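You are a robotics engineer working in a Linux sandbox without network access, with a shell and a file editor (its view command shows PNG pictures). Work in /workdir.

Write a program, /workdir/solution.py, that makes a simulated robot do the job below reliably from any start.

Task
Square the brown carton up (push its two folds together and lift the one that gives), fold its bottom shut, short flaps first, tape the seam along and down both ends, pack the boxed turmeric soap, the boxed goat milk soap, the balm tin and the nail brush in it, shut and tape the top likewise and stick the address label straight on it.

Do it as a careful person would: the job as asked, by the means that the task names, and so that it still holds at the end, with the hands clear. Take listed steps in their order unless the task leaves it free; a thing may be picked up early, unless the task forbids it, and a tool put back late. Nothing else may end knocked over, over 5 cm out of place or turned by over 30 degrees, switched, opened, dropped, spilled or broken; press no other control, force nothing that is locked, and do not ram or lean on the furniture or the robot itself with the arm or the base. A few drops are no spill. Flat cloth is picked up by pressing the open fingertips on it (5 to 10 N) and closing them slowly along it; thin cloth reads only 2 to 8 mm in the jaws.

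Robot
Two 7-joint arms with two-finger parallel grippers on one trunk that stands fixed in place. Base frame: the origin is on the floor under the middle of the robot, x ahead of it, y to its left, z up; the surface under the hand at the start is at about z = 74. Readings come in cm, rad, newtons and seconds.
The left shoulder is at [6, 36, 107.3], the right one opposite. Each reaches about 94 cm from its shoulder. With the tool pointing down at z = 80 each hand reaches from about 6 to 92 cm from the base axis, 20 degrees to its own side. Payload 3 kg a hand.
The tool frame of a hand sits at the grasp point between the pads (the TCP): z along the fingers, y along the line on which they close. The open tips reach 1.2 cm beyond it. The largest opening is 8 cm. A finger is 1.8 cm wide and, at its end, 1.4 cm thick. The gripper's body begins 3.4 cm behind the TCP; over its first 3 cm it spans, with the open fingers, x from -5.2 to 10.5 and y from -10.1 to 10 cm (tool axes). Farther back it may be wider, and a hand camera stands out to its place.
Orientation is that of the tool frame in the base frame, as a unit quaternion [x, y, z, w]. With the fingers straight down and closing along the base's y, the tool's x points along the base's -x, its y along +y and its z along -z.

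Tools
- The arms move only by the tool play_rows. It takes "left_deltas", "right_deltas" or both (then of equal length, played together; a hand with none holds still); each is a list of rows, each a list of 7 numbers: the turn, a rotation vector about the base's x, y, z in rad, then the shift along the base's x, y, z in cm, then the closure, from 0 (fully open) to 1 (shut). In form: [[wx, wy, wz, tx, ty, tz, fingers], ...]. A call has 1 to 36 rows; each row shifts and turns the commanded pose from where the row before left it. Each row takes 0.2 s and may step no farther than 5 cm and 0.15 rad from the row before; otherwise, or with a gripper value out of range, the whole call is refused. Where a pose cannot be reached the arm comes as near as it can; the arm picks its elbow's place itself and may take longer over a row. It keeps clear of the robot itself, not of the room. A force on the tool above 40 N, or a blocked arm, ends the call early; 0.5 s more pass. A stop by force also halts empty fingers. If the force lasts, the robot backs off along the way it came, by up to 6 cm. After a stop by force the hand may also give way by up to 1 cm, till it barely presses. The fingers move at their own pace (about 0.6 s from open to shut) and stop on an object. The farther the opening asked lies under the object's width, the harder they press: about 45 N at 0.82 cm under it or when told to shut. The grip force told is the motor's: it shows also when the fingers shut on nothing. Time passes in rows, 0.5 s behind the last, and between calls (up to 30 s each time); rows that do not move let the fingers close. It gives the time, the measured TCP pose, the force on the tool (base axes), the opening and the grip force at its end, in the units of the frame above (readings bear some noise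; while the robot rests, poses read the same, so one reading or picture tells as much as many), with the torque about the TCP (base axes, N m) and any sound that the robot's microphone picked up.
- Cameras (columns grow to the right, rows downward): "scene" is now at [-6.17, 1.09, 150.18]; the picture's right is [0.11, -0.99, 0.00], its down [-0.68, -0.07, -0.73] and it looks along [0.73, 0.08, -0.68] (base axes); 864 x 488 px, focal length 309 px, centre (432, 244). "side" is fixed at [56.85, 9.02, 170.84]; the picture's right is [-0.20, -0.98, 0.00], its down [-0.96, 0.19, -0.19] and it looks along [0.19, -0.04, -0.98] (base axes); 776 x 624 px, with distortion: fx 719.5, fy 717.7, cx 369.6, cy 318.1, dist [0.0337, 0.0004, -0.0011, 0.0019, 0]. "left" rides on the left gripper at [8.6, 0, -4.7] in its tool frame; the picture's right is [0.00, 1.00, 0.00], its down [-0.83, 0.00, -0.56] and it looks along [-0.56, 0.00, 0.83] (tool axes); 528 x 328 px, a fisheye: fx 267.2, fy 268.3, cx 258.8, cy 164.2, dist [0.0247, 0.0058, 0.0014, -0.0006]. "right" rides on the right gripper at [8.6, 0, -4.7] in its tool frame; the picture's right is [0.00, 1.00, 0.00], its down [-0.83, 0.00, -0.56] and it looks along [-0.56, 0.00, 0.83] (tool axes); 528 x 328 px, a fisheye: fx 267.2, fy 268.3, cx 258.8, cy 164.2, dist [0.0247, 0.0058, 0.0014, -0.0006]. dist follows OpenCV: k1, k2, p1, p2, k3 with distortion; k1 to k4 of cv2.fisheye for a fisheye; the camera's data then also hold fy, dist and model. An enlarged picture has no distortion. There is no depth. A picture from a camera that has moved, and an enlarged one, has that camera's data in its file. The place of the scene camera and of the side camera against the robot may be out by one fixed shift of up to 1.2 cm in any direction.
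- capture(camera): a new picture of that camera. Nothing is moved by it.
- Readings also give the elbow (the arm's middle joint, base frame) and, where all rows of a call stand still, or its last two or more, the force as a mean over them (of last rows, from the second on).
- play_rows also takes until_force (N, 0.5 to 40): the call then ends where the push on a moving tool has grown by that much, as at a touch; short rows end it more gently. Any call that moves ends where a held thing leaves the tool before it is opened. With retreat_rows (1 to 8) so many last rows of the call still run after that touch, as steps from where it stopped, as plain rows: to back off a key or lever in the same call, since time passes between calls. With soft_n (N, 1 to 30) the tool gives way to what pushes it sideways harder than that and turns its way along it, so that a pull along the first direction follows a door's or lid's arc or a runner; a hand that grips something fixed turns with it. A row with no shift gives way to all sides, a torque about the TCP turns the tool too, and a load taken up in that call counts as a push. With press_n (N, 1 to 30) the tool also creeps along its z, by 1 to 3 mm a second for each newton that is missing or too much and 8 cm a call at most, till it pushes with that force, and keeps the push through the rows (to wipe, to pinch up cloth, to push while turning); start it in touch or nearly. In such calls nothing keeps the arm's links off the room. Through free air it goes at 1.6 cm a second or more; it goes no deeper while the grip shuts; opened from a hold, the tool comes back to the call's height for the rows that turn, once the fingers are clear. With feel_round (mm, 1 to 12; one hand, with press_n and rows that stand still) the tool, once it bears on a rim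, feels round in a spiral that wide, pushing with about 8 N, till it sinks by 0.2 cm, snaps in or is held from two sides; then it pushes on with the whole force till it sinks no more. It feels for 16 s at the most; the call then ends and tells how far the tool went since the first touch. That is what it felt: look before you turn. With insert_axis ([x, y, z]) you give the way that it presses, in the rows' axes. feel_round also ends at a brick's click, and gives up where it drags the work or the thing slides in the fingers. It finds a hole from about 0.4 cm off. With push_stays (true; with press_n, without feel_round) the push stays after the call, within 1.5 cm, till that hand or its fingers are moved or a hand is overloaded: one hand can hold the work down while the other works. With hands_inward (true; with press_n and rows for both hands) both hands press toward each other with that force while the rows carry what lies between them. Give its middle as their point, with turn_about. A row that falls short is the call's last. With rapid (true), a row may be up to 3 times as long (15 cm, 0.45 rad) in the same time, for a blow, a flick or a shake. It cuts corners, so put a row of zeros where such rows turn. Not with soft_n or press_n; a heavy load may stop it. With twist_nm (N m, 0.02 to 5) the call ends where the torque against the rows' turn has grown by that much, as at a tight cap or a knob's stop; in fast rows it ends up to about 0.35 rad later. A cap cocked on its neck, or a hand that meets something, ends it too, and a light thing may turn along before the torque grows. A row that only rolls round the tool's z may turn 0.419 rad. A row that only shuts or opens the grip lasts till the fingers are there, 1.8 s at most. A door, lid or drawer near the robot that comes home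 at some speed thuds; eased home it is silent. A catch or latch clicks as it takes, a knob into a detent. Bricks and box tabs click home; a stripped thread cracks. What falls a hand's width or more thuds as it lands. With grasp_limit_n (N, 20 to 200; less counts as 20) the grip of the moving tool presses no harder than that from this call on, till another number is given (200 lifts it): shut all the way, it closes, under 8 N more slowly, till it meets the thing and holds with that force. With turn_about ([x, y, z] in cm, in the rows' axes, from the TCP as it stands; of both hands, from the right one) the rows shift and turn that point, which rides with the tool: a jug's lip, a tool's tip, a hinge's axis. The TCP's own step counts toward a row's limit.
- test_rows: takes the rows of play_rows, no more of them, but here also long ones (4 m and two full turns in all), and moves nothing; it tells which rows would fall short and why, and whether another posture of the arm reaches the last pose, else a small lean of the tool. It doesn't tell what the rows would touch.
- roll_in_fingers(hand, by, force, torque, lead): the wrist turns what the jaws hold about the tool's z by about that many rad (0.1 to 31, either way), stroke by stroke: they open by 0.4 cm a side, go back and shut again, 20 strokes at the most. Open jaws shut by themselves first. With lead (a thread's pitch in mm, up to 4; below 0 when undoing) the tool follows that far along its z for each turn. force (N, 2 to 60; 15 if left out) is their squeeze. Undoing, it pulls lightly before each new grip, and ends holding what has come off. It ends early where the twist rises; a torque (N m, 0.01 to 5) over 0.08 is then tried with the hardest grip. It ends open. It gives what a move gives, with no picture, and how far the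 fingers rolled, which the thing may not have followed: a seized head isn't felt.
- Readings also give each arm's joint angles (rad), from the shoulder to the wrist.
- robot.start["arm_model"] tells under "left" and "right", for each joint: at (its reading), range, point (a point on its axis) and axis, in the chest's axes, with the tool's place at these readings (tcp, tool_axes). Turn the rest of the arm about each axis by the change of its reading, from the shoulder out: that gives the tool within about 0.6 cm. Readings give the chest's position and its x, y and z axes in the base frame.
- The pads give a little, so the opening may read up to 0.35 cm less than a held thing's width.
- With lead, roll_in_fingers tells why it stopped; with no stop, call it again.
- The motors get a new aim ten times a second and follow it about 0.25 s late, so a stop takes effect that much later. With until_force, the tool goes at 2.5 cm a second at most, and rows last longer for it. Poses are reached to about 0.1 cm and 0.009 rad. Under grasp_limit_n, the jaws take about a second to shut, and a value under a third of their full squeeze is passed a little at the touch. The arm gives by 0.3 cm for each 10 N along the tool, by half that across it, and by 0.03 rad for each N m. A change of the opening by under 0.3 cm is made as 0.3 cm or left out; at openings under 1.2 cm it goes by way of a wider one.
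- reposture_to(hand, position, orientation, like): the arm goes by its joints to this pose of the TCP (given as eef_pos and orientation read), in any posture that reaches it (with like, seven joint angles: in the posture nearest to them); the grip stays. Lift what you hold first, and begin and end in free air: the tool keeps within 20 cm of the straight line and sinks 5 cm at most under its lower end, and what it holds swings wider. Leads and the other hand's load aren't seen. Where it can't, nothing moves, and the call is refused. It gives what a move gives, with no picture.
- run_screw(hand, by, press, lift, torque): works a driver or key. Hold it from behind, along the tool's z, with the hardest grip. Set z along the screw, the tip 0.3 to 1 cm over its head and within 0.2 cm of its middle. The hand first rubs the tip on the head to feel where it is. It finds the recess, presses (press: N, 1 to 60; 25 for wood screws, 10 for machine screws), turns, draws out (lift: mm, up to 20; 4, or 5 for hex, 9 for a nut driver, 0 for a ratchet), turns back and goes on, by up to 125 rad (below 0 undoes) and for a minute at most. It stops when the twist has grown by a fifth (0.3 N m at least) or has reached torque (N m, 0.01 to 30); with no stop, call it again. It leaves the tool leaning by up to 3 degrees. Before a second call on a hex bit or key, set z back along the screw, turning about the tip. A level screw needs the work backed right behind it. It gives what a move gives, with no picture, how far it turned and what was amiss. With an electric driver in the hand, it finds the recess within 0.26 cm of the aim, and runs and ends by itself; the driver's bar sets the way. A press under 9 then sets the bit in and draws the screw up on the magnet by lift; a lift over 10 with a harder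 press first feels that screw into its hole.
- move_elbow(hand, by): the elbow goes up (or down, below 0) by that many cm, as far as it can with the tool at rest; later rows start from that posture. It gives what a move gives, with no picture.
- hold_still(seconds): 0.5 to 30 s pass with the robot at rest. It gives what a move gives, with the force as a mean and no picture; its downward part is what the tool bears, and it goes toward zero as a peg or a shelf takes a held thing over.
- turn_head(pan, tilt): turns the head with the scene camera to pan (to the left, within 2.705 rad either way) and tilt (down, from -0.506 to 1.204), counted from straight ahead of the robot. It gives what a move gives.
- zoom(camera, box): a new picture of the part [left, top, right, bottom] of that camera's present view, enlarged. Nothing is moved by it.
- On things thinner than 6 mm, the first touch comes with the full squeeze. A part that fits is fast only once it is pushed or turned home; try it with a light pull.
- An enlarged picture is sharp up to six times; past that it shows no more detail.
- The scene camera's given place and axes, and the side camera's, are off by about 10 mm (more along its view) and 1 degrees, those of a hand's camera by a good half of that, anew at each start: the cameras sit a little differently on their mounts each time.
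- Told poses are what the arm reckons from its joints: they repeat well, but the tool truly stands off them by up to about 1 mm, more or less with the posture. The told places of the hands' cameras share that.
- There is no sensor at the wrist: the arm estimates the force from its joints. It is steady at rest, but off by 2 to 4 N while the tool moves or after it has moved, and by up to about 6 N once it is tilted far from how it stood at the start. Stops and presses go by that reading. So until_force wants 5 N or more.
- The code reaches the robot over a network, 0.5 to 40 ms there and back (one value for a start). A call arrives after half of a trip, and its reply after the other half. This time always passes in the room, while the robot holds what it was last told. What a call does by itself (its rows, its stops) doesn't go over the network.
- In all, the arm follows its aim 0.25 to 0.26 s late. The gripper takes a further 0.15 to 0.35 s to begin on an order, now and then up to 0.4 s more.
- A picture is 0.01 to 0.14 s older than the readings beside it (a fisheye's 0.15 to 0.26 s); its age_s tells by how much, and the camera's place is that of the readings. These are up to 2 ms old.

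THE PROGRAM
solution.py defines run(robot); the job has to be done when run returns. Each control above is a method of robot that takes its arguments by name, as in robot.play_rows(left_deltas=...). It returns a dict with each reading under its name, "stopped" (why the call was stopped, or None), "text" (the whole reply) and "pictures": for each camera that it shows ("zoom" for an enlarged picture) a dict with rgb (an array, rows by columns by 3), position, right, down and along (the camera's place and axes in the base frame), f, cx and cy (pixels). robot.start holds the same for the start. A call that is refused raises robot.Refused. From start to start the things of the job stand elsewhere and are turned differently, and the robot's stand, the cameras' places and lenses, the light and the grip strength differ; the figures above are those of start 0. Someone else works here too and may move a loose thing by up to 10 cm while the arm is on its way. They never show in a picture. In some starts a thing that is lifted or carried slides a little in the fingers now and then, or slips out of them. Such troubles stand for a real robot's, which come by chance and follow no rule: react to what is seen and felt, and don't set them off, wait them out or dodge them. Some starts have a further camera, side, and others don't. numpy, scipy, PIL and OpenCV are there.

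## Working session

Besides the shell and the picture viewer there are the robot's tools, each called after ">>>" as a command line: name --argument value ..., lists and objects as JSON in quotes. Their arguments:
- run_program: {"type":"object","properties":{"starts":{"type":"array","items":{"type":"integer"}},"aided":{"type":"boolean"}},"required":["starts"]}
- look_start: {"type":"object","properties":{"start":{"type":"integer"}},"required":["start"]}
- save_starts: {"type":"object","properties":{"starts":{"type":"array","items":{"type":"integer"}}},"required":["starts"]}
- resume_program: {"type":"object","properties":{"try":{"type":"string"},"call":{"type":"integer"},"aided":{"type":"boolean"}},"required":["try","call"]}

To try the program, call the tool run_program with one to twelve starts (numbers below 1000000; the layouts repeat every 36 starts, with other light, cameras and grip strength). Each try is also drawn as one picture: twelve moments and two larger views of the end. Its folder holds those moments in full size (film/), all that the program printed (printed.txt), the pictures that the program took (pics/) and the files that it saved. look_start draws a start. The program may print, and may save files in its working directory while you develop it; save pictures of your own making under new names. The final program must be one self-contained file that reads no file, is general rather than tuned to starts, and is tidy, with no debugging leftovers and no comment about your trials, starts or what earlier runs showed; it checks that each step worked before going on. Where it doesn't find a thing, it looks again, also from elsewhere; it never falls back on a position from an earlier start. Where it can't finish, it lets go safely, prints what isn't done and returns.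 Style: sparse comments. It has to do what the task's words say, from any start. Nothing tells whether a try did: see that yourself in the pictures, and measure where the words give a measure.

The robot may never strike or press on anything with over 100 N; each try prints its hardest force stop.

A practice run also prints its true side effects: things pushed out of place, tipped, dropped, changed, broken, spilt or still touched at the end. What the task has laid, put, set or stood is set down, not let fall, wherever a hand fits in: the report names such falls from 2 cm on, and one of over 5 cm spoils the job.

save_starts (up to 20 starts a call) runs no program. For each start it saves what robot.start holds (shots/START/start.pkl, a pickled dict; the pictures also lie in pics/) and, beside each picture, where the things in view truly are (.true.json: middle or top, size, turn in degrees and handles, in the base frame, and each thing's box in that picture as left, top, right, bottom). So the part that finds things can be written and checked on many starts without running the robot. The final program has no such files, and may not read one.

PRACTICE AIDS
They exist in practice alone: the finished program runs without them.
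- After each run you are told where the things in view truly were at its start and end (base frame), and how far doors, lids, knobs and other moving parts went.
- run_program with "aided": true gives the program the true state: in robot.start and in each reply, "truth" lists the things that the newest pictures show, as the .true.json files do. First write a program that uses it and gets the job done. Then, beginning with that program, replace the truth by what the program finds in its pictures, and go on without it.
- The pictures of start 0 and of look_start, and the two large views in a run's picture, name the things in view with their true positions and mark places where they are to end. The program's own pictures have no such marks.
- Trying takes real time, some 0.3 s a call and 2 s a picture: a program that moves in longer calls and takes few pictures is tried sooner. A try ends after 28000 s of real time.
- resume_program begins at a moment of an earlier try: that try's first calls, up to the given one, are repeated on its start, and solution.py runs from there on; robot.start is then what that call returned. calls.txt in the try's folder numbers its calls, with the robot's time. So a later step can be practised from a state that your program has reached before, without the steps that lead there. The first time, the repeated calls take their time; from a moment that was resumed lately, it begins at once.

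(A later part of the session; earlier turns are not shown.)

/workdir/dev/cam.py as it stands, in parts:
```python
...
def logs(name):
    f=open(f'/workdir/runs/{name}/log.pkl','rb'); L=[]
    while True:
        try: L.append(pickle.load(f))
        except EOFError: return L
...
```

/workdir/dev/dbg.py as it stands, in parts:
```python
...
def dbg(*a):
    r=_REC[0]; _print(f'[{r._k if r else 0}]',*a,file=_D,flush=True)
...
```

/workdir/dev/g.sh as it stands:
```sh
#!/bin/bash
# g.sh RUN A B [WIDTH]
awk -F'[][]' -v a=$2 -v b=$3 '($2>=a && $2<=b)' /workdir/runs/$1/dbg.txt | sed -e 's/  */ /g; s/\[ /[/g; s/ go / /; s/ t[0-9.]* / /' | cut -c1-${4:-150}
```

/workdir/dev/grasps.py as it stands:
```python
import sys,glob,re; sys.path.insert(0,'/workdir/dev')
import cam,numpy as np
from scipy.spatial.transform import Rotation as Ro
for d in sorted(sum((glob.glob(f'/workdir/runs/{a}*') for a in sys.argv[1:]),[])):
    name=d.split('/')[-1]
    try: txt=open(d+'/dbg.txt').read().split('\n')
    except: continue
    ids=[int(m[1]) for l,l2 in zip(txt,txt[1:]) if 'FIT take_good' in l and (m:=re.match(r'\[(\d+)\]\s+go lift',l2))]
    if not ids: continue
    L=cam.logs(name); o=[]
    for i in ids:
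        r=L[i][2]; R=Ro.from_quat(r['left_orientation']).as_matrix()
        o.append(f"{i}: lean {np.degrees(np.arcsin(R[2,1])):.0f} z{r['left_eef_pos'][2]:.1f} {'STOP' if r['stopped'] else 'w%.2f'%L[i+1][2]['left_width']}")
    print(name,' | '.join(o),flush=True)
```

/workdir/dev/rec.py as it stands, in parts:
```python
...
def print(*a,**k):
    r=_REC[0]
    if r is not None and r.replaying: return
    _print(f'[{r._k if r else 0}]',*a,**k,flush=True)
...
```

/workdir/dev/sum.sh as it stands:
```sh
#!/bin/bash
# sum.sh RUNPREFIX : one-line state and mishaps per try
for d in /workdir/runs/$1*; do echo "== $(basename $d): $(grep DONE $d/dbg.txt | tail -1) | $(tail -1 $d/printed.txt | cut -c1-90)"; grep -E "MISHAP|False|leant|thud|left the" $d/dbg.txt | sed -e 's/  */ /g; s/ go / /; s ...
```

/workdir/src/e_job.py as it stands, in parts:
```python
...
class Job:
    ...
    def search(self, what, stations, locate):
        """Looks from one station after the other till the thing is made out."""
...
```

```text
truly, at the start (base frame, cm): brown carton middle [71.1, 2.1, 74.2], turned -94.0 degrees; boxed turmeric soap middle [64.6, 22.1, 75.8], turned -83.0 degrees; brown carton inside top [66.9, 2.4, 81.8], turned -94.0 degrees; boxed goat milk soap middle [63.6, 34.1, 75.8], turned -78.0 degrees; balm tin middle [74.6, 22.5, 75.8], turned -85.0 degrees; nail brush middle [74.0, 34.5, 75.9], turned -91.0 degrees; address label middle [85.9, 23.1, 81.5], turned -96.0 degrees; brown carton back bottom flap middle [61.3, -12.2, 75.1], turned to 0.0 degrees (shut 90.0, open 0.0); brown carton front bottom flap middle [62.5, 2.7, 74.2], turned to 0.0 degrees (shut 90.0, open 0.0); brown carton right bottom flap middle [61.5, -15.8, 74.4], turned to -0.0 degrees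 (shut 90.0, open 0.0); brown carton left bottom flap middle [63.1, 6.2, 74.8], turned to 0.0 degrees (shut 90.0, open 0.0); brown carton back wall middle [69.9, -12.9, 75.1], turned to 178.0 degrees (shut 90.0, open 0.0); brown carton left wall middle [71.3, 5.6, 74.8], turned to 2.0 degrees (shut 90.0, open 0.0); goods mat middle [69.3, 28.6, 74.2], turned -85.0 degrees; brown carton back top flap middle [78.6, -13.5, 75.1], turned to 0.0 degrees (shut 90.0, open 0.0); brown carton front top flap middle [79.7, 1.4, 74.2], turned to 0.0 degrees (shut 90.0, open 0.0)
truly, at the end (base frame, cm): brown carton middle [67.0, 2.1, 79.0], turned -17.0 degrees; boxed turmeric soap middle [64.0, -7.8, 75.7], turned -108.0 degrees; brown carton inside top [64.8, -5.2, 74.8], turned -17.0 degrees; boxed goat milk soap middle [63.7, -8.5, 78.3], turned -107.0 degrees; balm tin middle [66.0, -0.9, 75.7], turned -27.0 degrees; nail brush middle [64.1, -7.2, 81.0], turned -107.0 degrees; address label middle [65.5, -1.7, 84.0], turned -107.0 degrees; brown carton back top flap middle [63.7, -9.0, 83.8], turned to 90.4 degrees (shut 90.0, open 0.0); brown carton front top flap middle [65.9, -1.5, 83.8], turned to 90.5 degrees (shut 90.0, open 0.0); brown carton left top flap middle [57.7, -3.1, 83.2], turned to 93.3 degrees (shut 90.0, open 0.0); brown carton right top flap middle [71.9, -7.4, 83.2], turned to 92.6 degrees (shut 90.0, open 0.0); brown carton back wall middle [62.6, -12.6, 79.0], turned to 90.3 degrees (shut 90.0, open 0.0); brown carton left wall middle [54.1, -2.0, 79.0], turned to 89.7 degrees (shut 90.0, open 0.0); brown carton right wall middle [75.5, -8.5, 79.0], turned to 89.7 degrees (shut 90.0, open 0.0); brown carton back bottom flap middle [63.7, -9.0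, 74.2], turned to 90.0 degrees (shut 90.0, open 0.0); brown carton front bottom flap middle [65.9, -1.5, 74.2], turned to 90.0 degrees (shut 90.0, open 0.0)
truly, parts that move: brown carton back bottom flap turns from 90 (shut) to 0 (open) degrees: 0 at the start, -1.9 to 90.5 on the way, 90 at the end; brown carton front bottom flap turns from 90 (shut) to 0 (open) degrees: 0 at the start, 0 to 90.5 on the way, 90 at the end; brown carton right bottom flap turns from 90 (shut) to 0 (open) degrees: -0 at the start, -0.2 to 157.6 on the way, 89.7 at the end; brown carton left bottom flap turns from 90 (shut) to 0 (open) degrees: 0 at the start, 0 to 158.8 on the way, 90 at the end; brown carton back wall turns from 90 (shut) to 0 (open) degrees: 178 at the start, 45.1 to 178 on the way, 90.3 at the end; brown carton left wall turns from 90 (shut) to 0 (open) degrees: 2 at the start, 2 to 134.9 on the way, 89.7 at the end; brown carton back top flap turns from 90 (shut) to 0 (open) degrees: 0 at the start, -95.5 to 90.5 on the way, 90.4 at the end; brown carton front top flap turns from 90 (shut) to 0 (open) degrees: 0 at the start, -97 to 90.5 on the way, 90.5 at the end
[656] The carton is packed, taped and labelled.

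start 139: the program ran to its end; ended at 1066 s after 643 calls; force stops 0; side effects: none; picture: runs/086_start139/film.png
truly, at the start (base frame, cm): brown carton middle [70.0, -1.0, 74.2], turned -82.0 degrees; boxed turmeric soap middle [63.3, 24.5, 75.8], turned -90.0 degrees; brown carton inside top [65.8, -1.6, 81.9], turned -82.0 degrees; boxed goat milk soap middle [64.0, 36.5, 75.8], turned -86.0 degrees; balm tin middle [73.3, 23.5, 75.8], turned -93.0 degrees; nail brush middle [74.3, 35.5, 75.9], turned -99.0 degrees; address label middle [84.1, 24.5, 81.5], turned -88.0 degrees; brown carton back bottom flap middle [63.6, -17.1, 75.1], turned to 0.0 degrees (shut 90.0, open 0.0); brown carton right bottom flap middle [64.5, -20.5, 74.5], turned to 0.1 degrees (shut 90.0, open 0.0); brown carton front bottom flap middle [61.4, -2.2, 74.2], turned to 0.0 degrees (shut 90.0, open 0.0); brown carton left bottom flap middle [61.3, 1.3, 74.8], turned to 0.0 degrees (shut 90.0, open 0.0); brown carton back wall middle [72.1, -15.8, 75.1], turned to 178.0 degrees (shut 90.0, open 0.0); brown carton left wall middle [69.5, 2.5, 74.8], turned to 2.0 degrees (shut 90.0, open 0.0); brown carton back top flap middle [80.7, -14.6, 75.1], turned to 0.0 degrees (shut 90.0, open 0.0); brown carton front top flap middle [78.5, 0.2, 74.2], turned to 0.0 degrees (shut 90.0, open 0.0); brown carton left top flap middle [77.7, 3.7, 74.8], turned to 0.0 degrees (shut 90.0, open 0.0)
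truly, at the end (base frame, cm): brown carton middle [67.5, 2.9, 79.0], turned -17.0 degrees; boxed turmeric soap middle [64.4, -7.8, 75.6], turned 72.0 degrees; brown carton inside top [65.2, -4.4, 74.8], turned -17.0 degrees; boxed goat milk soap middle [64.3, -7.8, 78.2], turned -107.0 degrees; balm tin middle [66.7, -0.2, 75.6], turned -23.0 degrees; nail brush middle [64.7, -6.3, 81.0], turned -108.0 degrees; address label middle [66.1, -1.0, 84.0], turned -107.0 degrees; brown carton back top flap middle [64.3, -8.2, 83.8], turned to 90.3 degrees (shut 90.0, open 0.0); brown carton front top flap middle [66.4, -0.8, 83.8], turned to 90.4 degrees (shut 90.0, open 0.0); brown carton right top flap middle [72.4, -6.8, 83.3], turned to 91.9 degrees (shut 90.0, open 0.0); brown carton left top flap middle [58.3, -2.2, 83.2], turned to 92.9 degrees (shut 90.0, open 0.0); brown carton back wall middle [63.2, -11.9, 79.0], turned to 91.1 degrees (shut 90.0, open 0.0); brown carton right wall middle [76.0, -7.9, 79.0], turned to 88.9 degrees (shut 90.0, open 0.0); brown carton left wall middle [54.7, -1.1, 79.0], turned to 88.9 degrees (shut 90.0, open 0.0); brown carton back bottom flap middle [64.3, -8.2, 74.2], turned to 90.0 degrees (shut 90.0, open 0.0); brown carton front bottom flap middle [66.4, -0.8, 74.2], turned to 90.0 degrees (shut 90.0, open 0.0)
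truly, parts that move: brown carton back bottom flap turns from 90 (shut) to 0 (open) degrees: 0 at the start, -1.9 to 90.4 on the way, 90 at the end; brown carton right bottom flap turns from 90 (shut) to 0 (open) degrees: 0.1 at the start, -0.1 to 157.9 on the way, 89.8 at the end; brown carton front bottom flap turns from 90 (shut) to 0 (open) degrees: 0 at the start, 0 to 90.5 on the way, 90 at the end; brown carton left bottom flap turns from 90 (shut) to 0 (open) degrees: 0 at the start, 0 to 156.1 on the way, 89.7 at the end; brown carton back wall turns from 90 (shut) to 0 (open) degrees: 178 at the start, 45 to 178 on the way, 91.1 at the end; brown carton left wall turns from 90 (shut) to 0 (open) degrees: 2 at the start, 2 to 135 on the way, 88.9 at the end; brown carton back top flap turns from 90 (shut) to 0 (open) degrees: 0 at the start, -95.6 to 90.4 on the way, 90.3 at the end; brown carton front top flap turns from 90 (shut) to 0 (open) degrees: 0 at the start, -96.3 to 90.5 on the way, 90.4 at the end
[643] The carton is packed, taped and labelled.

start 140: the program ran to its end; ended at 1240 s after 768 calls; force stops 0; side effects: none; picture: runs/086_start140/film.png
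truly, at the start (base frame, cm): brown carton middle [67.6, 3.0, 74.2], turned -89.0 degrees; boxed turmeric soap middle [62.4, 22.4, 75.8], turned -87.0 degrees; brown carton inside top [63.3, 2.9, 81.8], turned -89.0 degrees; boxed goat milk soap middle [62.4, 34.4, 75.8], turned -83.0 degrees; balm tin middle [72.4, 21.9, 75.8], turned -90.0 degrees; nail brush middle [72.8, 33.9, 75.9], turned -96.0 degrees; address label middle [86.0, 24.3, 81.5], turned -81.0 degrees; brown carton back bottom flap middle [59.3, -12.2, 75.1], turned to 0.0 degrees (shut 90.0, open 0.0); brown carton front bottom flap middle [58.9, 2.8, 74.2], turned to 0.0 degrees (shut 90.0, open 0.0); brown carton back wall middle [67.9, -12.0, 75.1], turned to 178.0 degrees (shut 90.0, open 0.0); brown carton left bottom flap middle [59.2, 6.3, 74.8], turned to 0.0 degrees (shut 90.0, open 0.0); brown carton left wall middle [67.5, 6.5, 74.8], turned to 2.0 degrees (shut 90.0, open 0.0); goods mat middle [67.6, 28.4, 74.2], turned -90.0 degrees; brown carton back top flap middle [76.5, -11.8, 75.1], turned to 0.0 degrees (shut 90.0, open 0.0); brown carton front top flap middle [76.2, 3.2, 74.2], turned to 0.0 degrees (shut 90.0, open 0.0); brown carton left top flap middle [75.7, 6.7, 74.8], turned to 0.0 degrees (shut 90.0, open 0.0)
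truly, at the end (base frame, cm): brown carton middle [67.3, 2.2, 79.0], turned -18.0 degrees; boxed turmeric soap middle [64.2, -7.8, 75.6], turned -108.0 degrees; brown carton inside top [65.0, -5.1, 74.8], turned -18.0 degrees; boxed goat milk soap middle [64.0, -8.4, 78.2], turned -108.0 degrees; balm tin middle [66.5, -0.8, 75.6], turned -18.0 degrees; nail brush middle [64.4, -7.1, 81.0], turned -108.0 degrees; address label middle [65.9, -1.5, 84.0], turned -108.0 degrees; brown carton back top flap middle [64.0, -8.8, 83.8], turned to 90.3 degrees (shut 90.0, open 0.0); brown carton front top flap middle [66.2, -1.4, 83.8], turned to 90.4 degrees (shut 90.0, open 0.0); brown carton right top flap middle [72.1, -7.4, 83.3], turned to 91.6 degrees (shut 90.0, open 0.0); brown carton left top flap middle [58.1, -2.8, 83.2], turned to 92.6 degrees (shut 90.0, open 0.0); brown carton back wall middle [62.9, -12.5, 79.0], turned to 91.0 degrees (shut 90.0, open 0.0); brown carton right wall middle [75.8, -8.5, 79.0], turned to 89.0 degrees (shut 90.0, open 0.0); brown carton left wall middle [54.4, -1.7, 79.0], turned to 89.0 degrees (shut 90.0, open 0.0); brown carton back bottom flap middle [64.0, -8.8, 74.2], turned to 90.0 degrees (shut 90.0, open 0.0); brown carton front bottom flap middle [66.2, -1.4, 74.2], turned to 90.0 degrees (shut 90.0, open 0.0)
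truly, parts that move: brown carton back bottom flap turns from 90 (shut) to 0 (open) degrees: 0 at the start, -1.9 to 90.4 on the way, 90 at the end; brown carton front bottom flap turns from 90 (shut) to 0 (open) degrees: 0 at the start, 0 to 90.5 on the way, 90 at the end; brown carton back wall turns from 90 (shut) to 0 (open) degrees: 178 at the start, 45.7 to 178 on the way, 91 at the end; brown carton left bottom flap turns from 90 (shut) to 0 (open) degrees: 0 at the start, 0 to 157.9 on the way, 89.9 at the end; brown carton left wall turns from 90 (shut) to 0 (open) degrees: 2 at the start, 2 to 134.3 on the way, 89 at the end; brown carton back top flap turns from 90 (shut) to 0 (open) degrees: 0 at the start, -96.4 to 90.4 on the way, 90.3 at the end; brown carton front top flap turns from 90 (shut) to 0 (open) degrees: 0 at the start, -96.7 to 90.5 on the way, 90.4 at the end; brown carton left top flap turns from 90 (shut) to 0 (open) degrees: 0 at the start, -16.8 to 157.8 on the way, 92.6 at the end
[768] The carton is packed, taped and labelled.
```

```bash
cd /workdir; dev/sum.sh 086 170 14 | grep -v "DONE check" | cut -c1-190; ls runs | tail -14
```

```text
[325] MISHAP a hand met something in its way ['pack:1301', 'take_good:1263', 'lift:1070'] stopped in row 1 (left hand): the force on the tool passed its limit at 40 N 
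[416] MISHAP the turmeric soap cannot be taken ['pack:1301', 'take_good:1266'] None
[141] MISHAP the carton does not open ['open_folds:822'] None
[136] MISHAP the carton does not open ['open_folds:822'] None
[234] MISHAP the carton does not open ['open_folds:822'] None
085_start56
085_start69
086_start130
086_start131
086_start132
086_start133
086_start134
086_start135
086_start136
086_start137
086_start138
086_start139
086_start140
086_start56
```

```bash
cd /workdir; dev/g.sh 086_start138 40 150 200 | grep -v "find_lying.* l \[" | cut -c1-200 | head -75
```

```text
[42] FIT survey:758 [69.2 28.51 -85.13] 0.87
[42] FIT survey:758 [74.8 -36.08 12.44] 0.90
[42] DONE survey 38.0
[47] SEE find_lying:718 lying [70.94 1.95 -4.25 2.63] 0.90 | TRUE mid [70.5 -5.4 74.6] front [71.1, 2.1, 74.2] yaw -94.0 tilt 0 th 2.0 kB0 kT0 fB0 fT0 lB0 lT0 rB-0 rT-0
[48] slide_to_edge:782 l [71.34 6.88 84. ] F[0 0 0] w0.0 e32 r [69.81 -12.98 84.48] F[0 0 0] w0.0
[51] FIT slide_to_edge:783 [70.94 1.87 -4.3 2.54] 0.80
[52] slide_to_edge:785 l [71.27 6.93 76.65] F[0 -1 1] w0.0 e31 r [69.91 -13.02 77.24] F[-1 1 2] w0.0
[53] slide_to_edge:786 l [71.36 6.91 76.18] F[-6 5 20] w0.0 e30 r [69.9 -12.99 76.42] F[-5 -2 16] w0.0
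[54] slide_to_edge:787 l [62.54 6.51 76.16] F[8 2 19] w0.0 e32 r [62.46 -13.45 76.45] F[4 -1 14] w0.0
[55] slide_to_edge:789 l [61.89 6.49 81.92] F[0 1 2] w0.0 e32 r [62.03 -13.5 82.03] F[0 1 0] w0.0
[59] SEE find_lying:718 lying [62.19 1.5 -0. 2.59] 0.92 | TRUE mid [62.3 -5.9 74.65] front [62.3, 1.6, 74.2] yaw -90.0 tilt 0 th 2.0 kB0 kT0 fB0 fT0 lB0 lT0 rB-0
[60] open_folds:811 l [61.23 12.5 87.5 ] F[0 -1 0] w4.84 e35 r [61.26 -22.87 87.97] F[0 1 2] w4.84
[61] open_folds:811 l [62.3 14.62 77.08] F[1 -1 0] w4.84 e37 r [62.3 -26.23 77.8 ] F[-1 1 2] w4.84
[62] open_folds:811 l [62.31 14.61 75.37] F[2 -1 0] w4.84 e37 r [62.26 -26.18 75.89] F[0 0 2] w4.84
[63] open_folds:812 l [62.24 14.25 75.39] F[1 -2 -1] w4.84 e37 r [62.27 -26.22 75.89] F[0 1 1] w4.84
[64] open_folds:813 l [62.46 13.43 75.35] F[1 22 2] w4.86 e36 r [62.41 -25.33 77.48] F[0 -21 1] w4.82
[65] open_folds:814 l [62.3 13.68 75.36] F[1 2 1] w4.84 e36 r [62.24 -25.16 77.81] F[-1 -3 -1] w4.84
[66] open_folds:815 r [62.28 -19.78 87.6 ] F[0 1 1] w4.84
[68] open_folds:817 r [62.22 -26.82 80.38] F[0 2 1] w4.84
[69] open_folds:818 l [62.29 14.39 77.34] F[1 -2 0] w4.84 e37 r [62.26 -27.78 83.9 ] F[0 0 -1] w4.84
[70] open_folds:819 l [62.26 14.34 89.11] F[0 0 0] w4.84 e38 r [62.27 -27.81 90.28] F[-1 1 -1] w4.84
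[71] open_folds:819 l [62.26 14.43 91.99] F[-1 0 -1] w4.84 e38 r [62.31 -27.82 91.94] F[-1 2 -1] w4.84
[76] SEE find_lying:718 lying [62.1 1.38 0.01 2.67] 0.94 | TRUE mid [62.2 -6. 74.65] front [62.2, 1.5, 74.2] yaw -90.0 tilt 0 th 2.0 kB0 kT0 fB0 fT0 lB0 lT0 rB-0
[80] SEE find_lying:718 lying [62.13 1.41 0.01 2.7 ] 0.93 | TRUE mid [62.2 -6. 74.65] front [62.2, 1.5, 74.2] yaw -90.0 tilt 0 th 2.0 kB0 kT0 fB0 fT0 lB0 lT0 rB-0
[81] open_folds:811 l [61.19 12.33 87.41] F[0 0 0] w4.82 e36 r [61.14 -22.99 87.77] F[1 1 2] w4.82
[82] open_folds:811 l [62.13 14.26 78.29] F[1 -2 1] w4.82 e39 r [62.11 -26.36 79.06] F[0 1 3] w4.82
[83] open_folds:811 l [62.11 14.36 75.37] F[2 -2 1] w4.82 e38 r [62.16 -26.41 75.84] F[0 1 2] w4.82
[84] open_folds:812 l [62.16 14.11 75.37] F[1 2 5] w4.82 e38 r [62.13 -26.37 75.8 ] F[-1 0 0] w4.82
[85] open_folds:813 l [62.32 13.21 75.36] F[-2 27 5] w4.84 e37 r [62.27 -25.55 77.38] F[0 -27 2] w4.82
[86] open_folds:814 l [62.08 13.41 75.36] F[1 4 3] w4.8 e38 r [62.2 -25.39 77.79] F[0 -3 0] w4.82
[87] open_folds:815 r [62.13 -19.94 87.58] F[0 0 -1] w4.82
[89] open_folds:817 r [62.11 -26.97 80.3 ] F[0 2 1] w4.82
[90] open_folds:818 l [62.1 14.18 77.36] F[0 -1 0] w4.82 e38 r [62.09 -27.98 83.77] F[1 2 0] w4.82
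[91] open_folds:819 l [62.11 14.12 88.98] F[1 0 1] w4.82 e39 r [62.1 -27.99 90.24] F[0 1 -1] w4.82
[92] open_folds:819 l [62.13 14.19 91.98] F[0 0 -1] w4.82 e39 r [62.09 -27.96 91.87] F[0 2 0] w4.82
[97] SEE find_lying:718 lying [62.01 1.12 0.18 2.64] 0.95 | TRUE mid [62.15 -6.3 74.65] front [62.1, 1.2, 74.2] yaw -90.0 tilt 0 th 2.0 kB0 kT0 fB0 fT0 lB0 lT0 rB-0
[101] SEE find_lying:718 lying [62.01 1.13 0.16 2.74] 0.91 | TRUE mid [62.15 -6.3 74.65] front [62.1, 1.2, 74.2] yaw -90.0 tilt 0 th 2.0 kB0 kT0 fB0 fT0 lB0 lT0 rB-0
[102] open_folds:811 l [60.93 11.64 89.28] F[2 -1 0] w4.78 e37 r [61.04 -22.54 89.61] F[-1 1 2] w4.82
[103] open_folds:811 l [61.76 13.72 80.24] F[1 -1 0] w4.78 e39 r [61.99 -25.89 80.82] F[0 2 3] w4.82
[104] open_folds:811 l [61.93 14.12 75.96] F[1 0 1] w4.78 e40 r [62.2 -26.63 76.39] F[0 0 1] w4.82
[105] open_folds:811 l [61.92 14.11 75.45] F[1 0 1] w4.78 e39 r [62.17 -26.66 75.88] F[1 1 2] w4.82
[106] open_folds:812 l [61.93 13.77 75.45] F[0 1 0] w4.78 e39 r [62.13 -26.61 75.88] F[1 2 0] w4.82
[107] open_folds:813 l [62.15 12.97 75.47] F[-3 32 6] w4.78 e38 r [62.32 -25.76 77.36] F[0 -29 3] w4.84
[108] open_folds:814 l [62.05 13.17 75.46] F[1 4 2] w4.78 e39 r [62.19 -25.61 77.73] F[0 -4 0] w4.82
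[109] open_folds:815 r [62.13 -20.2 87.52] F[0 1 0] w4.82
[111] open_folds:817 r [62.19 -27.23 80.33] F[1 2 1] w4.82
[112] open_folds:818 l [61.94 13.9 77.44] F[0 0 0] w4.78 e40 r [62.17 -28.22 83.82] F[2 0 0] w4.82
[113] open_folds:819 l [61.88 13.85 86.26] F[1 1 0] w4.78 e40 r [62.15 -28.25 88.68] F[0 2 -1] w4.82
[114] open_folds:819 l [61.9 13.87 92.05] F[-1 -2 1] w4.78 e40 r [62.12 -28.3 91.91] F[0 0 -1] w4.82
[119] SEE find_lying:718 lying [62.06 0.98 0.33 2.71] 0.93 | TRUE mid [62.25 -6.4 74.65] front [62.2, 1.1, 74.2] yaw -90.0 tilt 0 th 2.0 kB0 kT0 fB0 fT0 lB0 lT0 rB-0
[123] SEE find_lying:718 lying [62.09 0.96 0.32 2.53] 0.92 | TRUE mid [62.25 -6.4 74.65] front [62.2, 1.1, 74.2] yaw -90.0 tilt 0 th 2.0 kB0 kT0 fB0 fT0 lB0 lT0 rB-0
[124] open_folds:811 l [60.91 11.46 89.31] F[0 0 2] w4.82 e38 r [61.04 -22.67 89.69] F[1 2 0] w4.82
[125] open_folds:811 l [61.66 13.06 82.03] F[1 0 1] w4.82 e40 r [61.83 -25.44 82.57] F[0 1 2] w4.82
[126] open_folds:811 l [62.03 13.94 77.22] F[-1 -1 1] w4.82 e41 r [62.18 -26.73 77.71] F[1 1 1] w4.82
[127] open_folds:811 l [62.05 13.86 75.5 ] F[-1 -2 1] w4.82 e41 r [62.21 -26.75 75.87] F[1 0 2] w4.82
[128] open_folds:812 l [62.09 13.59 75.48] F[0 -1 0] w4.82 e40 r [62.21 -26.68 75.86] F[0 3 1] w4.82
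[129] open_folds:813 l [62.29 12.79 75.47] F[-2 30 4] w4.84 e40 r [62.42 -25.95 77.34] F[-1 -30 2] w4.82
[130] open_folds:814 l [62.07 13.05 75.47] F[0 2 1] w4.84 e40 r [62.27 -25.72 77.77] F[0 -2 -2] w4.82
[131] open_folds:815 r [62.19 -20.36 87.57] F[2 0 -1] w4.82
[133] open_folds:817 r [62.24 -27.35 80.33] F[-1 3 1] w4.82
[134] open_folds:818 l [62.04 13.71 77.42] F[1 -1 2] w4.82 e41 r [62.19 -28.35 83.82] F[0 1 -2] w4.82
[135] open_folds:819 l [62.05 13.66 86.24] F[0 -1 1] w4.82 e42 r [62.23 -28.37 88.66] F[0 2 -2] w4.82
[137] open_folds:819 l [62.06 13.7 92.13] F[0 0 0] w4.82 e32 r [62.25 -28.42 91.84] F[1 2 0] w4.82
[141] SEE find_lying:718 lying [62.11 0.73 0.44 2.7 ] 0.94 | TRUE mid [62.25 -6.7 74.65] front [62.2, 0.8, 74.2] yaw -90.0 tilt 0 th 2.0 kB0 kT0 fB0 fT0 lB0 lT0 rB-0
[141] MISHAP the carton does not open ['open_folds:822'] None
[142] let_go:690 l [59.93 11.85 102.95] F[0 -1 -1] w3.2 e30
[143] let_go:691 l [60.22 11.01 107.91] F[0 0 -1] w3.2 e30
[144] let_go:690 r [59.86 -15.89 102.76] F[1 1 0] w3.2
[145] let_go:691 r [60.13 -15.16 107.69] F[0 0 1] w3.2
[149] SEE find_lying:718 lying [62.12 0.76 0.45 2.65] 0.91 | TRUE mid [62.25 -6.7 74.65] front [62.2, 0.8, 74.2] yaw -90.0 tilt 0 th 2.0 kB0 kT0 fB0 fT0 lB0 lT0 rB-0
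[150] open_folds:811 l [61.51 12.5 83.84] F[-1 -1 -1] w4.76 e31 r [61.75 -24.9 84.36] F[-2 0 1] w4.8
```

```bash
cd /workdir; cat > dev/opens.py <<'EOF'
import sys,glob,re
import numpy as np
for d in sorted(sum((glob.glob(f'/workdir/runs/{a}*') for a in sys.argv[1:]),[])):
    try: T=open(d+'/dbg.txt').read().split('\n')
    except: continue
    rows=[l for l in T if re.search(r'go open_folds|SEE find_lying',l)]
    lines=sorted({int(m[1]) for l in rows if (m:=re.search(r'open_folds:(\d+)',l))})
    if not lines: continue
    b=lines[0]; out=[]; cur=None
    def P(l,h):
        m=re.search(h+r' \[([^\]]*)\] F\[([^\]]*)\]',l); return np.array(m[1].split(),float),np.array(m[2].split(),float)
    true=None
    for l in rows:
        if 'SEE' in l:
            ang=float(re.search(r'lying \[([^\]]*)\]',l)[1].split()[3])
            if cur: out.append(cur+(' OK' if ang>12 else ' --')); cur=None
            m=re.search(r'front \[([^\]]*)\]',l); true=m and [float(x) for x in m[1].split(',')]
            est=[float(x) for x in re.search(r'lying \[([^\]]*)\]',l)[1].split()]
            continue
        k=int(re.search(r'open_folds:(\d+)',l)[1])-b
        if k==1:
            pl,fl=P(l,' l'); pr,fr=P(l,' r'); cur=f"ey{est[1]-true[1] if true else 0:+.1f} zl{pl[2]:.2f} zr{pr[2]:.2f}({fr[2]:.0f})"
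        if k==2:
            pl,fl=P(l,' l'); pr,fr=P(l,' r'); cur+=f" sq F{fr[1]:.0f} z{pr[2]:.2f}"
    print(d[-12:],' | '.join(out))
EOF
python3 dev/opens.py 085 086 | cut -c1-260
```

```text
085_start121 ey-0.1 zl75.35 zr75.81(2) sq F-27 z77.40 OK
085_start122 ey-0.1 zl75.32 zr75.85(0) sq F-24 z77.45 OK
085_start123 ey-0.0 zl75.30 zr75.78(0) sq F-23 z77.45 OK
085_start124 ey-0.0 zl75.37 zr75.82(1) sq F-30 z77.39 OK
085_start125 ey+0.0 zl75.35 zr75.83(0) sq F-25 z77.40 OK
085_start126 ey+0.0 zl75.32 zr75.85(1) sq F-25 z77.35 OK
085_start127 ey-0.1 zl75.36 zr75.72(1) sq F-27 z77.35 OK
085_start128 ey-0.1 zl75.40 zr75.87(0) sq F-27 z77.44 OK
085_start129 ey-0.0 zl75.36 zr75.86(0) sq F-26 z77.38 OK
/085_start52 ey-0.0 zl75.37 zr75.83(-1) sq F-29 z77.35 OK
/085_start56 ey-0.1 zl75.38 zr75.78(0) sq F-28 z77.39 OK
/085_start69 ey-0.1 zl75.37 zr75.87(3) sq F-24 z77.42 OK
086_start130 ey-0.2 zl75.38 zr75.85(1) sq F-26 z77.46 OK
086_start131 ey+0.1 zl75.35 zr75.99(1) sq F-24 z77.48 OK
086_start132 ey+0.0 zl75.42 zr75.95(1) sq F-27 z77.52 OK
086_start133 ey-0.2 zl75.38 zr75.90(0) sq F-26 z77.54 OK
086_start134 ey-0.1 zl75.42 zr75.90(-2) sq F-27 z77.48 OK
086_start135 ey+0.1 zl75.37 zr75.89(1) sq F-24 z77.30 OK
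086_start136 ey+0.0 zl75.35 zr75.87(-2) sq F-24 z77.43 -- | ey-0.0 zl75.37 zr75.89(-1) sq F-28 z77.51 OK
086_start137 ey-0.2 zl75.36 zr75.89(2) sq F-25 z77.43 OK
086_start138 ey-0.1 zl75.39 zr75.89(1) sq F-21 z77.48 -- | ey-0.1 zl75.37 zr75.80(0) sq F-27 z77.38 -- | ey-0.1 zl75.45 zr75.88(0) sq F-29 z77.36 -- | ey-0.1 zl75.48 zr75.86(1) sq F-30 z77.34 -- | ey-0.0 zl75.35 zr75.95(0) sq F-23 z77.41 OK
086_start139 ey+0.0 zl75.32 zr75.96(1) sq F-25 z77.48 -- | ey+0.0 zl75.34 zr75.89(-2) sq F-29 z77.54 -- | ey+0.1 zl75.41 zr75.88(0) sq F-32 z77.41 OK
086_start140 ey-0.1 zl75.42 zr75.94(-1) sq F-21 z77.51 -- | ey-0.1 zl75.38 zr75.89(-2) sq F-28 z77.47 -- | ey-0.1 zl75.40 zr75.96(-1) sq F-29 z77.46 -- | ey-0.1 zl75.40 zr75.89(0) sq F-31 z77.50 -- | ey-0.2 zl75.44 zr75.89(1) sq F-21 z77.38 -- | ey-0.1 zl75.39
/086_start56 ey-0.0 zl75.40 zr75.89(0) sq F-25 z77.44 OK
```

```bash
cd /workdir; cat > dev/op2.py <<'EOF'
import sys; sys.path.insert(0,'/workdir/dev')
import cam,numpy as np,re
np.set_printoptions(precision=2,suppress=True,linewidth=200)
for name in sys.argv[1:]:
    L=cam.logs(name); W={}
    for l in open(f'/workdir/runs/{name}/dbg.txt'):
        m=re.match(r'\[(\d+)\]\s+go open_folds:(\d+)',l)
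        if m: W[int(m[1])]=int(m[2])
    b=min(W.values()); print(name)
    for i,k in W.items():
        if k-b not in (1,2,3,4): continue
        n,kw,r=L[i]; T={t['name'][13:]:t for t in r.get('truth') or [] if 'carton' in t['name']}
        print(' ',i,k-b,*[f"{h[0]}{np.array(r[h+'_eef_pos'])[1:]} F{np.round(r[h+'_force']).astype(int)}" for h in ('left','right')],
              '|',*[(k2[:5],T[k2]['centre'][1:],T[k2].get('now',T[k2].get('tilt'))) for k2 in ('','right wall','back wall') if k2 in T])
EOF
python3 dev/op2.py 086_start138 086_start131 085_start121 | cut -c1-220
```

```text
086_start138
  63 1 l[14.25 75.39] F[ 1 -2 -1] r[-26.22  75.89] F[0 1 1] | ('', [1.6, 74.2], 0) ('back ', [-13.4, 75.1], 178.0)
  64 2 l[13.43 75.35] F[ 1 22  2] r[-25.33  77.48] F[  0 -21   1] | ('', [1.5, 74.2], 0) ('back ', [-13.4, 76.6], 172.1)
  65 3 l[13.68 75.36] F[1 2 1] r[-25.16  77.81] F[-1 -3 -1] | ('', [1.7, 74.3], 1) ('back ', [-13.2, 76.8], 172.7)
  66 4 l[13.54 75.37] F[ 1 -2  0] r[-19.78  87.6 ] F[0 1 1] | ('', [1.5, 74.2], 0) ('back ', [-13.5, 75.1], 178.0)
  84 1 l[14.11 75.37] F[1 2 5] r[-26.37  75.8 ] F[-1  0  0] | ('', [1.5, 74.2], 0) ('back ', [-13.5, 75.1], 178.0)
  85 2 l[13.21 75.36] F[-2 27  5] r[-25.55  77.38] F[  0 -27   2] | ('', [1.3, 74.2], 0) ('back ', [-13.6, 76.5], 172.5)
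  86 3 l[13.41 75.36] F[1 4 3] r[-25.39  77.79] F[ 0 -3  0] | ('', [1.4, 74.2], 0) ('back ', [-13.4, 76.9], 171.6)
  87 4 l[13.27 75.36] F[ 1 -1  1] r[-19.94  87.58] F[ 0  0 -1] | ('', [1.2, 74.2], 0) ('back ', [-13.8, 75.1], 178.0)
  106 1 l[13.77 75.45] F[0 1 0] r[-26.61  75.88] F[1 2 0] | ('', [1.2, 74.2], 0) ('back ', [-13.8, 75.1], 178.0)
  107 2 l[12.97 75.47] F[-3 32  6] r[-25.76  77.36] F[  0 -29   3] | ('', [1.1, 74.2], 0) ('back ', [-13.8, 76.5], 172.5)
  108 3 l[13.17 75.46] F[1 4 2] r[-25.61  77.73] F[ 0 -4  0] | ('', [1.2, 74.2], 0) ('back ', [-13.6, 76.8], 171.6)
  109 4 l[13.07 75.46] F[1 0 0] r[-20.2   87.52] F[0 1 0] | ('', [1.1, 74.2], 0) ('back ', [-13.9, 75.1], 178.0)
  128 1 l[13.59 75.48] F[ 0 -1  0] r[-26.68  75.86] F[0 3 1] | ('', [1.1, 74.2], 0) ('back ', [-13.9, 75.1], 178.0)
  129 2 l[12.79 75.47] F[-2 30  4] r[-25.95  77.34] F[ -1 -30   2] | ('', [0.9, 74.2], 0) ('back ', [-14.0, 76.5], 172.7)
  130 3 l[13.05 75.47] F[0 2 1] r[-25.72  77.77] F[ 0 -2 -2] | ('', [1.1, 74.2], 0) ('back ', [-13.8, 76.8], 171.8)
  131 4 l[12.84 75.47] F[ 0 -2  0] r[-20.36  87.57] F[ 2  0 -1] | ('', [0.8, 74.2], 0) ('back ', [-14.2, 75.1], 178.0)
  152 1 l[13.41 75.35] F[0 0 1] r[-26.84  75.95] F[0 2 0] | ('', [0.8, 74.2], 0) ('back ', [-14.2, 75.1], 178.0)
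  153 2 l[12.63 75.34] F[-1 23  2] r[-26.12  77.41] F[ -2 -23   1] | ('', [0.7, 74.2], 0) ('back ', [-14.2, 76.6], 172.4)
  154 3 l[12.89 75.34] F[1 4 0] r[-25.9   77.81] F[ 1 -3 -1] | ('', [0.9, 74.2], 0) ('back ', [-13.9, 76.9], 171.3)
  155 4 l[12.83 75.34] F[0 4 0] r[-20.66  87.69] F[-1 -2  0] | ('', [0.7, 74.5], 1) ('back ', [-8.6, 86.6], 129.8)
086_start131
  64 1 l[15.84 75.35] F[-1  1  1] r[-24.39  75.99] F[ 1 -1  1] | ('', [3.1, 74.2], 0) ('back ', [-11.9, 75.1], 178.0)
  65 2 l[15.07 75.31] F[-1 24  3] r[-23.73  77.48] F[  0 -24   3] | ('', [3.1, 74.2], 0) ('back ', [-11.8, 76.6], 172.2)
  66 3 l[15.27 75.32] F[0 5 1] r[-23.54  77.85] F[ 0 -6  0] | ('', [3.2, 74.2], 0) ('back ', [-11.6, 76.9], 171.2)
  67 4 l[15.26 75.31] F[-1  4  2] r[-18.25  87.75] F[ 2 -4  2] | ('', [3.1, 74.5], 1) ('back ', [-6.3, 86.6], 129.9)
085_start121
  60 1 l[14.27 75.35] F[1 4 2] r[-25.81  75.81] F[0 0 2] | ('', [1.9, 74.2], 0) ('back ', [-13.1, 75.1], 178.0)
  61 2 l[13.57 75.36] F[-2 30  6] r[-25.24  77.4 ] F[  0 -27   4] | ('', [1.6, 74.2], 0) ('back ', [-13.3, 76.5], 172.4)
  62 3 l[13.7  75.37] F[3 7 3] r[-25.14  77.74] F[ -1 -10   1] | ('', [1.7, 74.2], 0) ('back ', [-13.1, 76.9], 171.2)
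  63 4 l[13.68 75.37] F[3 6 3] r[-19.54  87.59] F[ 0 -2  1] | ('', [1.5, 74.3], 0) ('back ', [-7.5, 86.7], 126.9)
```

```bash
cd /workdir; dev/g.sh 086_start137 300 470 170 | grep -v "search_with\|find_good:.* l \[\|take_good:125[0-9] l\|find_box.* l \[" | awk '!/SEE locate/ || !seen[$1]++' | cut -c1-170 | head -60; python3 dev/grasps.py 086_start137
```

```text
[301] SEE locate:1232 good [61.56 25.84 77.74 74.57] 1.02 | TRUE [61.5, 25.9, 75.8] yaw -102.0 tilt 0 
[302] take_good:1260 l [67.26 29.58 94.31] F[2 -3 0] w8.0 e37
[303] take_good:1260 l [65.52 28.39 93.17] F[1 -1 0] w8.0 e36
[304] take_good:1260 l [63.77 27.27 92.02] F[2 -1 0] w8.0 e36
[305] take_good:1260 l [62.04 26.11 90.84] F[2 0 1] w8.0 e35
[306] take_good:1260 l [61.65 25.9 83.61] F[0 3 1] w8.0 e34
[308] FIT take_good:1261 [61.56 25.83 77.64 74.58] 0.99
[309] lift:1068 l [61.63 25.86 78.59] F[0 1 4] w7.99 e35 >> stopped in row 7 (left hand): the force on the tool changed by as much as was asked; the commanded pose now li
[310] take_good:1265 l [61.63 25.83 93.99] F[0 0 2] w8.0 e34
[316] SEE locate:1232 good [64.58 25.65 85.42 74.59] 0.99 | TRUE [64.6, 25.7, 75.8] yaw -95.0 tilt 0 
[317] take_good:1260 l [67.79 29.4 94.57] F[1 -1 0] w8.0 e36
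[318] take_good:1260 l [66.68 28.15 93.6 ] F[1 0 1] w8.0 e36
[319] take_good:1260 l [65.64 26.9 92.68] F[1 -1 1] w8.0 e35
[320] take_good:1260 l [64.58 25.64 91.75] F[1 1 2] w8.0 e34
[321] take_good:1260 l [64.59 25.64 84.7 ] F[1 0 4] w8.0 e34
[323] FIT take_good:1261 [64.54 25.61 85.61 74.56] 0.95
[324] lift:1068 l [64.54 25.57 77.84] F[0 1 3] w8.0 e33
[325] lift:1070 l [64.55 25.68 77.86] F[1 1 2] w4.71 e33 >> stopped in row 1 (left hand): the force on the tool passed its limit at 40 N (the readings are from after the 
[325] MISHAP a hand met something in its way ['pack:1301', 'take_good:1263', 'lift:1070'] stopped in row 1 (left hand): the force on the tool passed its limit at 40 N (th
[326] let_go:692 l [64.43 25.67 97.03] F[0 2 1] w0.0 e34
[327] let_go:692 l [64.48 25.64 107.94] F[1 1 2] w0.0 e34
[328] let_go:690 r [58.99 -24.5 104.76] F[-1 0 2] w7.96
[329] let_go:691 r [58.44 -26.14 109.43] F[0 2 1] w7.96
[330] put_back:1092 l [64.5 25.62 107.97] F[1 1 2] w7.83 e34
[335] SEE find_box:730 standing [65.33 -4.39 -17.57 89.26 -7. -5.98 -54.16 -52.17] 0.81 | TRUE mid [65.35 -4.25 79. ] front [67.5, 3.1, 79.0] yaw -18.0 tilt 90 th 88.9 kB
[336] pack:1294 l [59.37 23.74 103.63] F[1 -2 0] w8.0 e34 r [60.37 -20.07 104.09] F[0 1 3] w7.97
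[337] pack:1294 l [54.08 36.09 103.97] F[0 -1 -1] w8.0 e35 r [58.89 -24.51 104.77] F[0 1 0] w7.97
[339] find_label:1313 l [70.32 29.66 102.04] F[2 -1 1] w8.0 e36
[340] find_label:1313 l [78.16 26.68 101.15] F[2 0 -1] w8.0 e32 >> left hand out of reach, approached as far as the arm can: row 3 (row 3: the arm is stretched; short by 
[342] SEE find_label:1313 label [88.38 25.08 -6.97 81.53] 1.02 | TRUE [88.3, 25.1, 81.5] yaw -97.0 tilt 0 
[345] SEE locate:1232 good [65.67 25.59 87.59 74.57] 1.02 | TRUE [65.7, 25.7, 75.8] yaw -92.0 tilt 0 
[346] take_good:1260 l [67.71 28.92 94.25] F[2 -1 0] w8.0 e37
[347] take_good:1260 l [66.82 27.44 93.11] F[1 0 1] w8.0 e37
[348] take_good:1260 l [65.68 25.65 91.77] F[1 -1 1] w8.0 e36
[349] take_good:1260 l [65.67 25.59 84.8 ] F[0 0 1] w8.0 e37
[351] FIT take_good:1261 [65.63 25.63 87.54 74.57] 1.00
[352] lift:1068 l [65.66 25.56 77.81] F[0 0 1] w8.0 e38
[353] lift:1070 l [65.46 25.6 78.34] F[-7 -1 14] w0.98 e38
[354] lift:1079 l [65.33 25.7 78.53] F[1 0 1] w7.77 e39
[355] lift:1079 l [65.33 25.7 78.53] F[1 0 1] w7.77 e39
[356] take_good:1265 l [65.6 25.59 88.59] F[1 0 1] w7.77 e36
[357] take_good:1265 l [65.58 25.56 94.02] F[0 0 2] w7.77 e36
[362] SEE locate:1232 good [68.71 25.2 83.82 74.5 ] 1.02 | TRUE [68.6, 25.3, 75.8] yaw -96.0 tilt 0 
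[363] take_good:1260 l [68.58 29.52 94.58] F[0 -2 -1] w7.77 e36
[364] take_good:1260 l [68.62 28.13 93.79] F[2 -1 1] w7.77 e36
[365] take_good:1260 l [68.65 26.75 92.8 ] F[-1 -1 2] w7.77 e35
[366] take_good:1260 l [68.65 25.17 91.79] F[1 1 1] w7.77 e34
[367] take_good:1260 l [68.62 25.2 84.83] F[1 1 3] w7.77 e33
[369] FIT take_good:1261 [68.54 25.15 83.81 74.54] 0.95
[370] lift:1068 l [68.67 25.15 77.77] F[0 2 3] w7.77 e32
[371] lift:1070 l [68.59 25.07 78.24] F[-7 1 14] w1.43 e33
[372] lift:1079 l [68.51 24.98 78.53] F[1 0 2] w7.78 e32
[373] take_good:1265 l [68.68 25.21 94.04] F[0 1 3] w7.78 e34
[379] SEE locate:1232 good [71.81 24.74 86.18 74.56] 0.80 | TRUE [71.8, 24.8, 75.8] yaw -94.0 tilt 0 
[380] take_good:1260 l [69.52 28.86 94.14] F[2 -1 0] w7.78 e36
[381] take_good:1260 l [70.42 27.41 92.83] F[0 0 0] w7.78 e35
[382] take_good:1260 l [71.43 25.65 91.36] F[0 -1 2] w7.78 e34
[383] take_good:1260 l [71.98 24.66 83.66] F[2 0 2] w7.78 e33
[385] FIT take_good:1261 [71.79 24.72 86.29 74.56] 0.80
[386] lift:1068 l [71.81 24.72 78.5 ] F[0 1 2] w7.78 e32 >> stopped in row 8 (left hand): the force on the tool changed by as much as was asked; the commanded pose now li
086_start137 309: lean 0 z78.6 STOP | 324: lean 18 z77.8 w4.71 | 352: lean -18 z77.8 w0.98 | 370: lean 18 z77.8 w1.43 | 386: lean 1 z78.5 STOP | 401: lean 0 z78.5 STOP | 415: lean 0 z78.4 STOP | 443: lean 0 z78.5 STOP | 458: lean 0 z78.2 STOP | 473: lean 1 z77.7 STOP | 488: lean 0 z77.7 STOP | 503: lean 1 z76.8 w5.60 | 531: lean -0 z76.5 w5.60 | 565: lean -0 z76.9 w5.25 | 588: lean 0 z76.7 w3.54
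```

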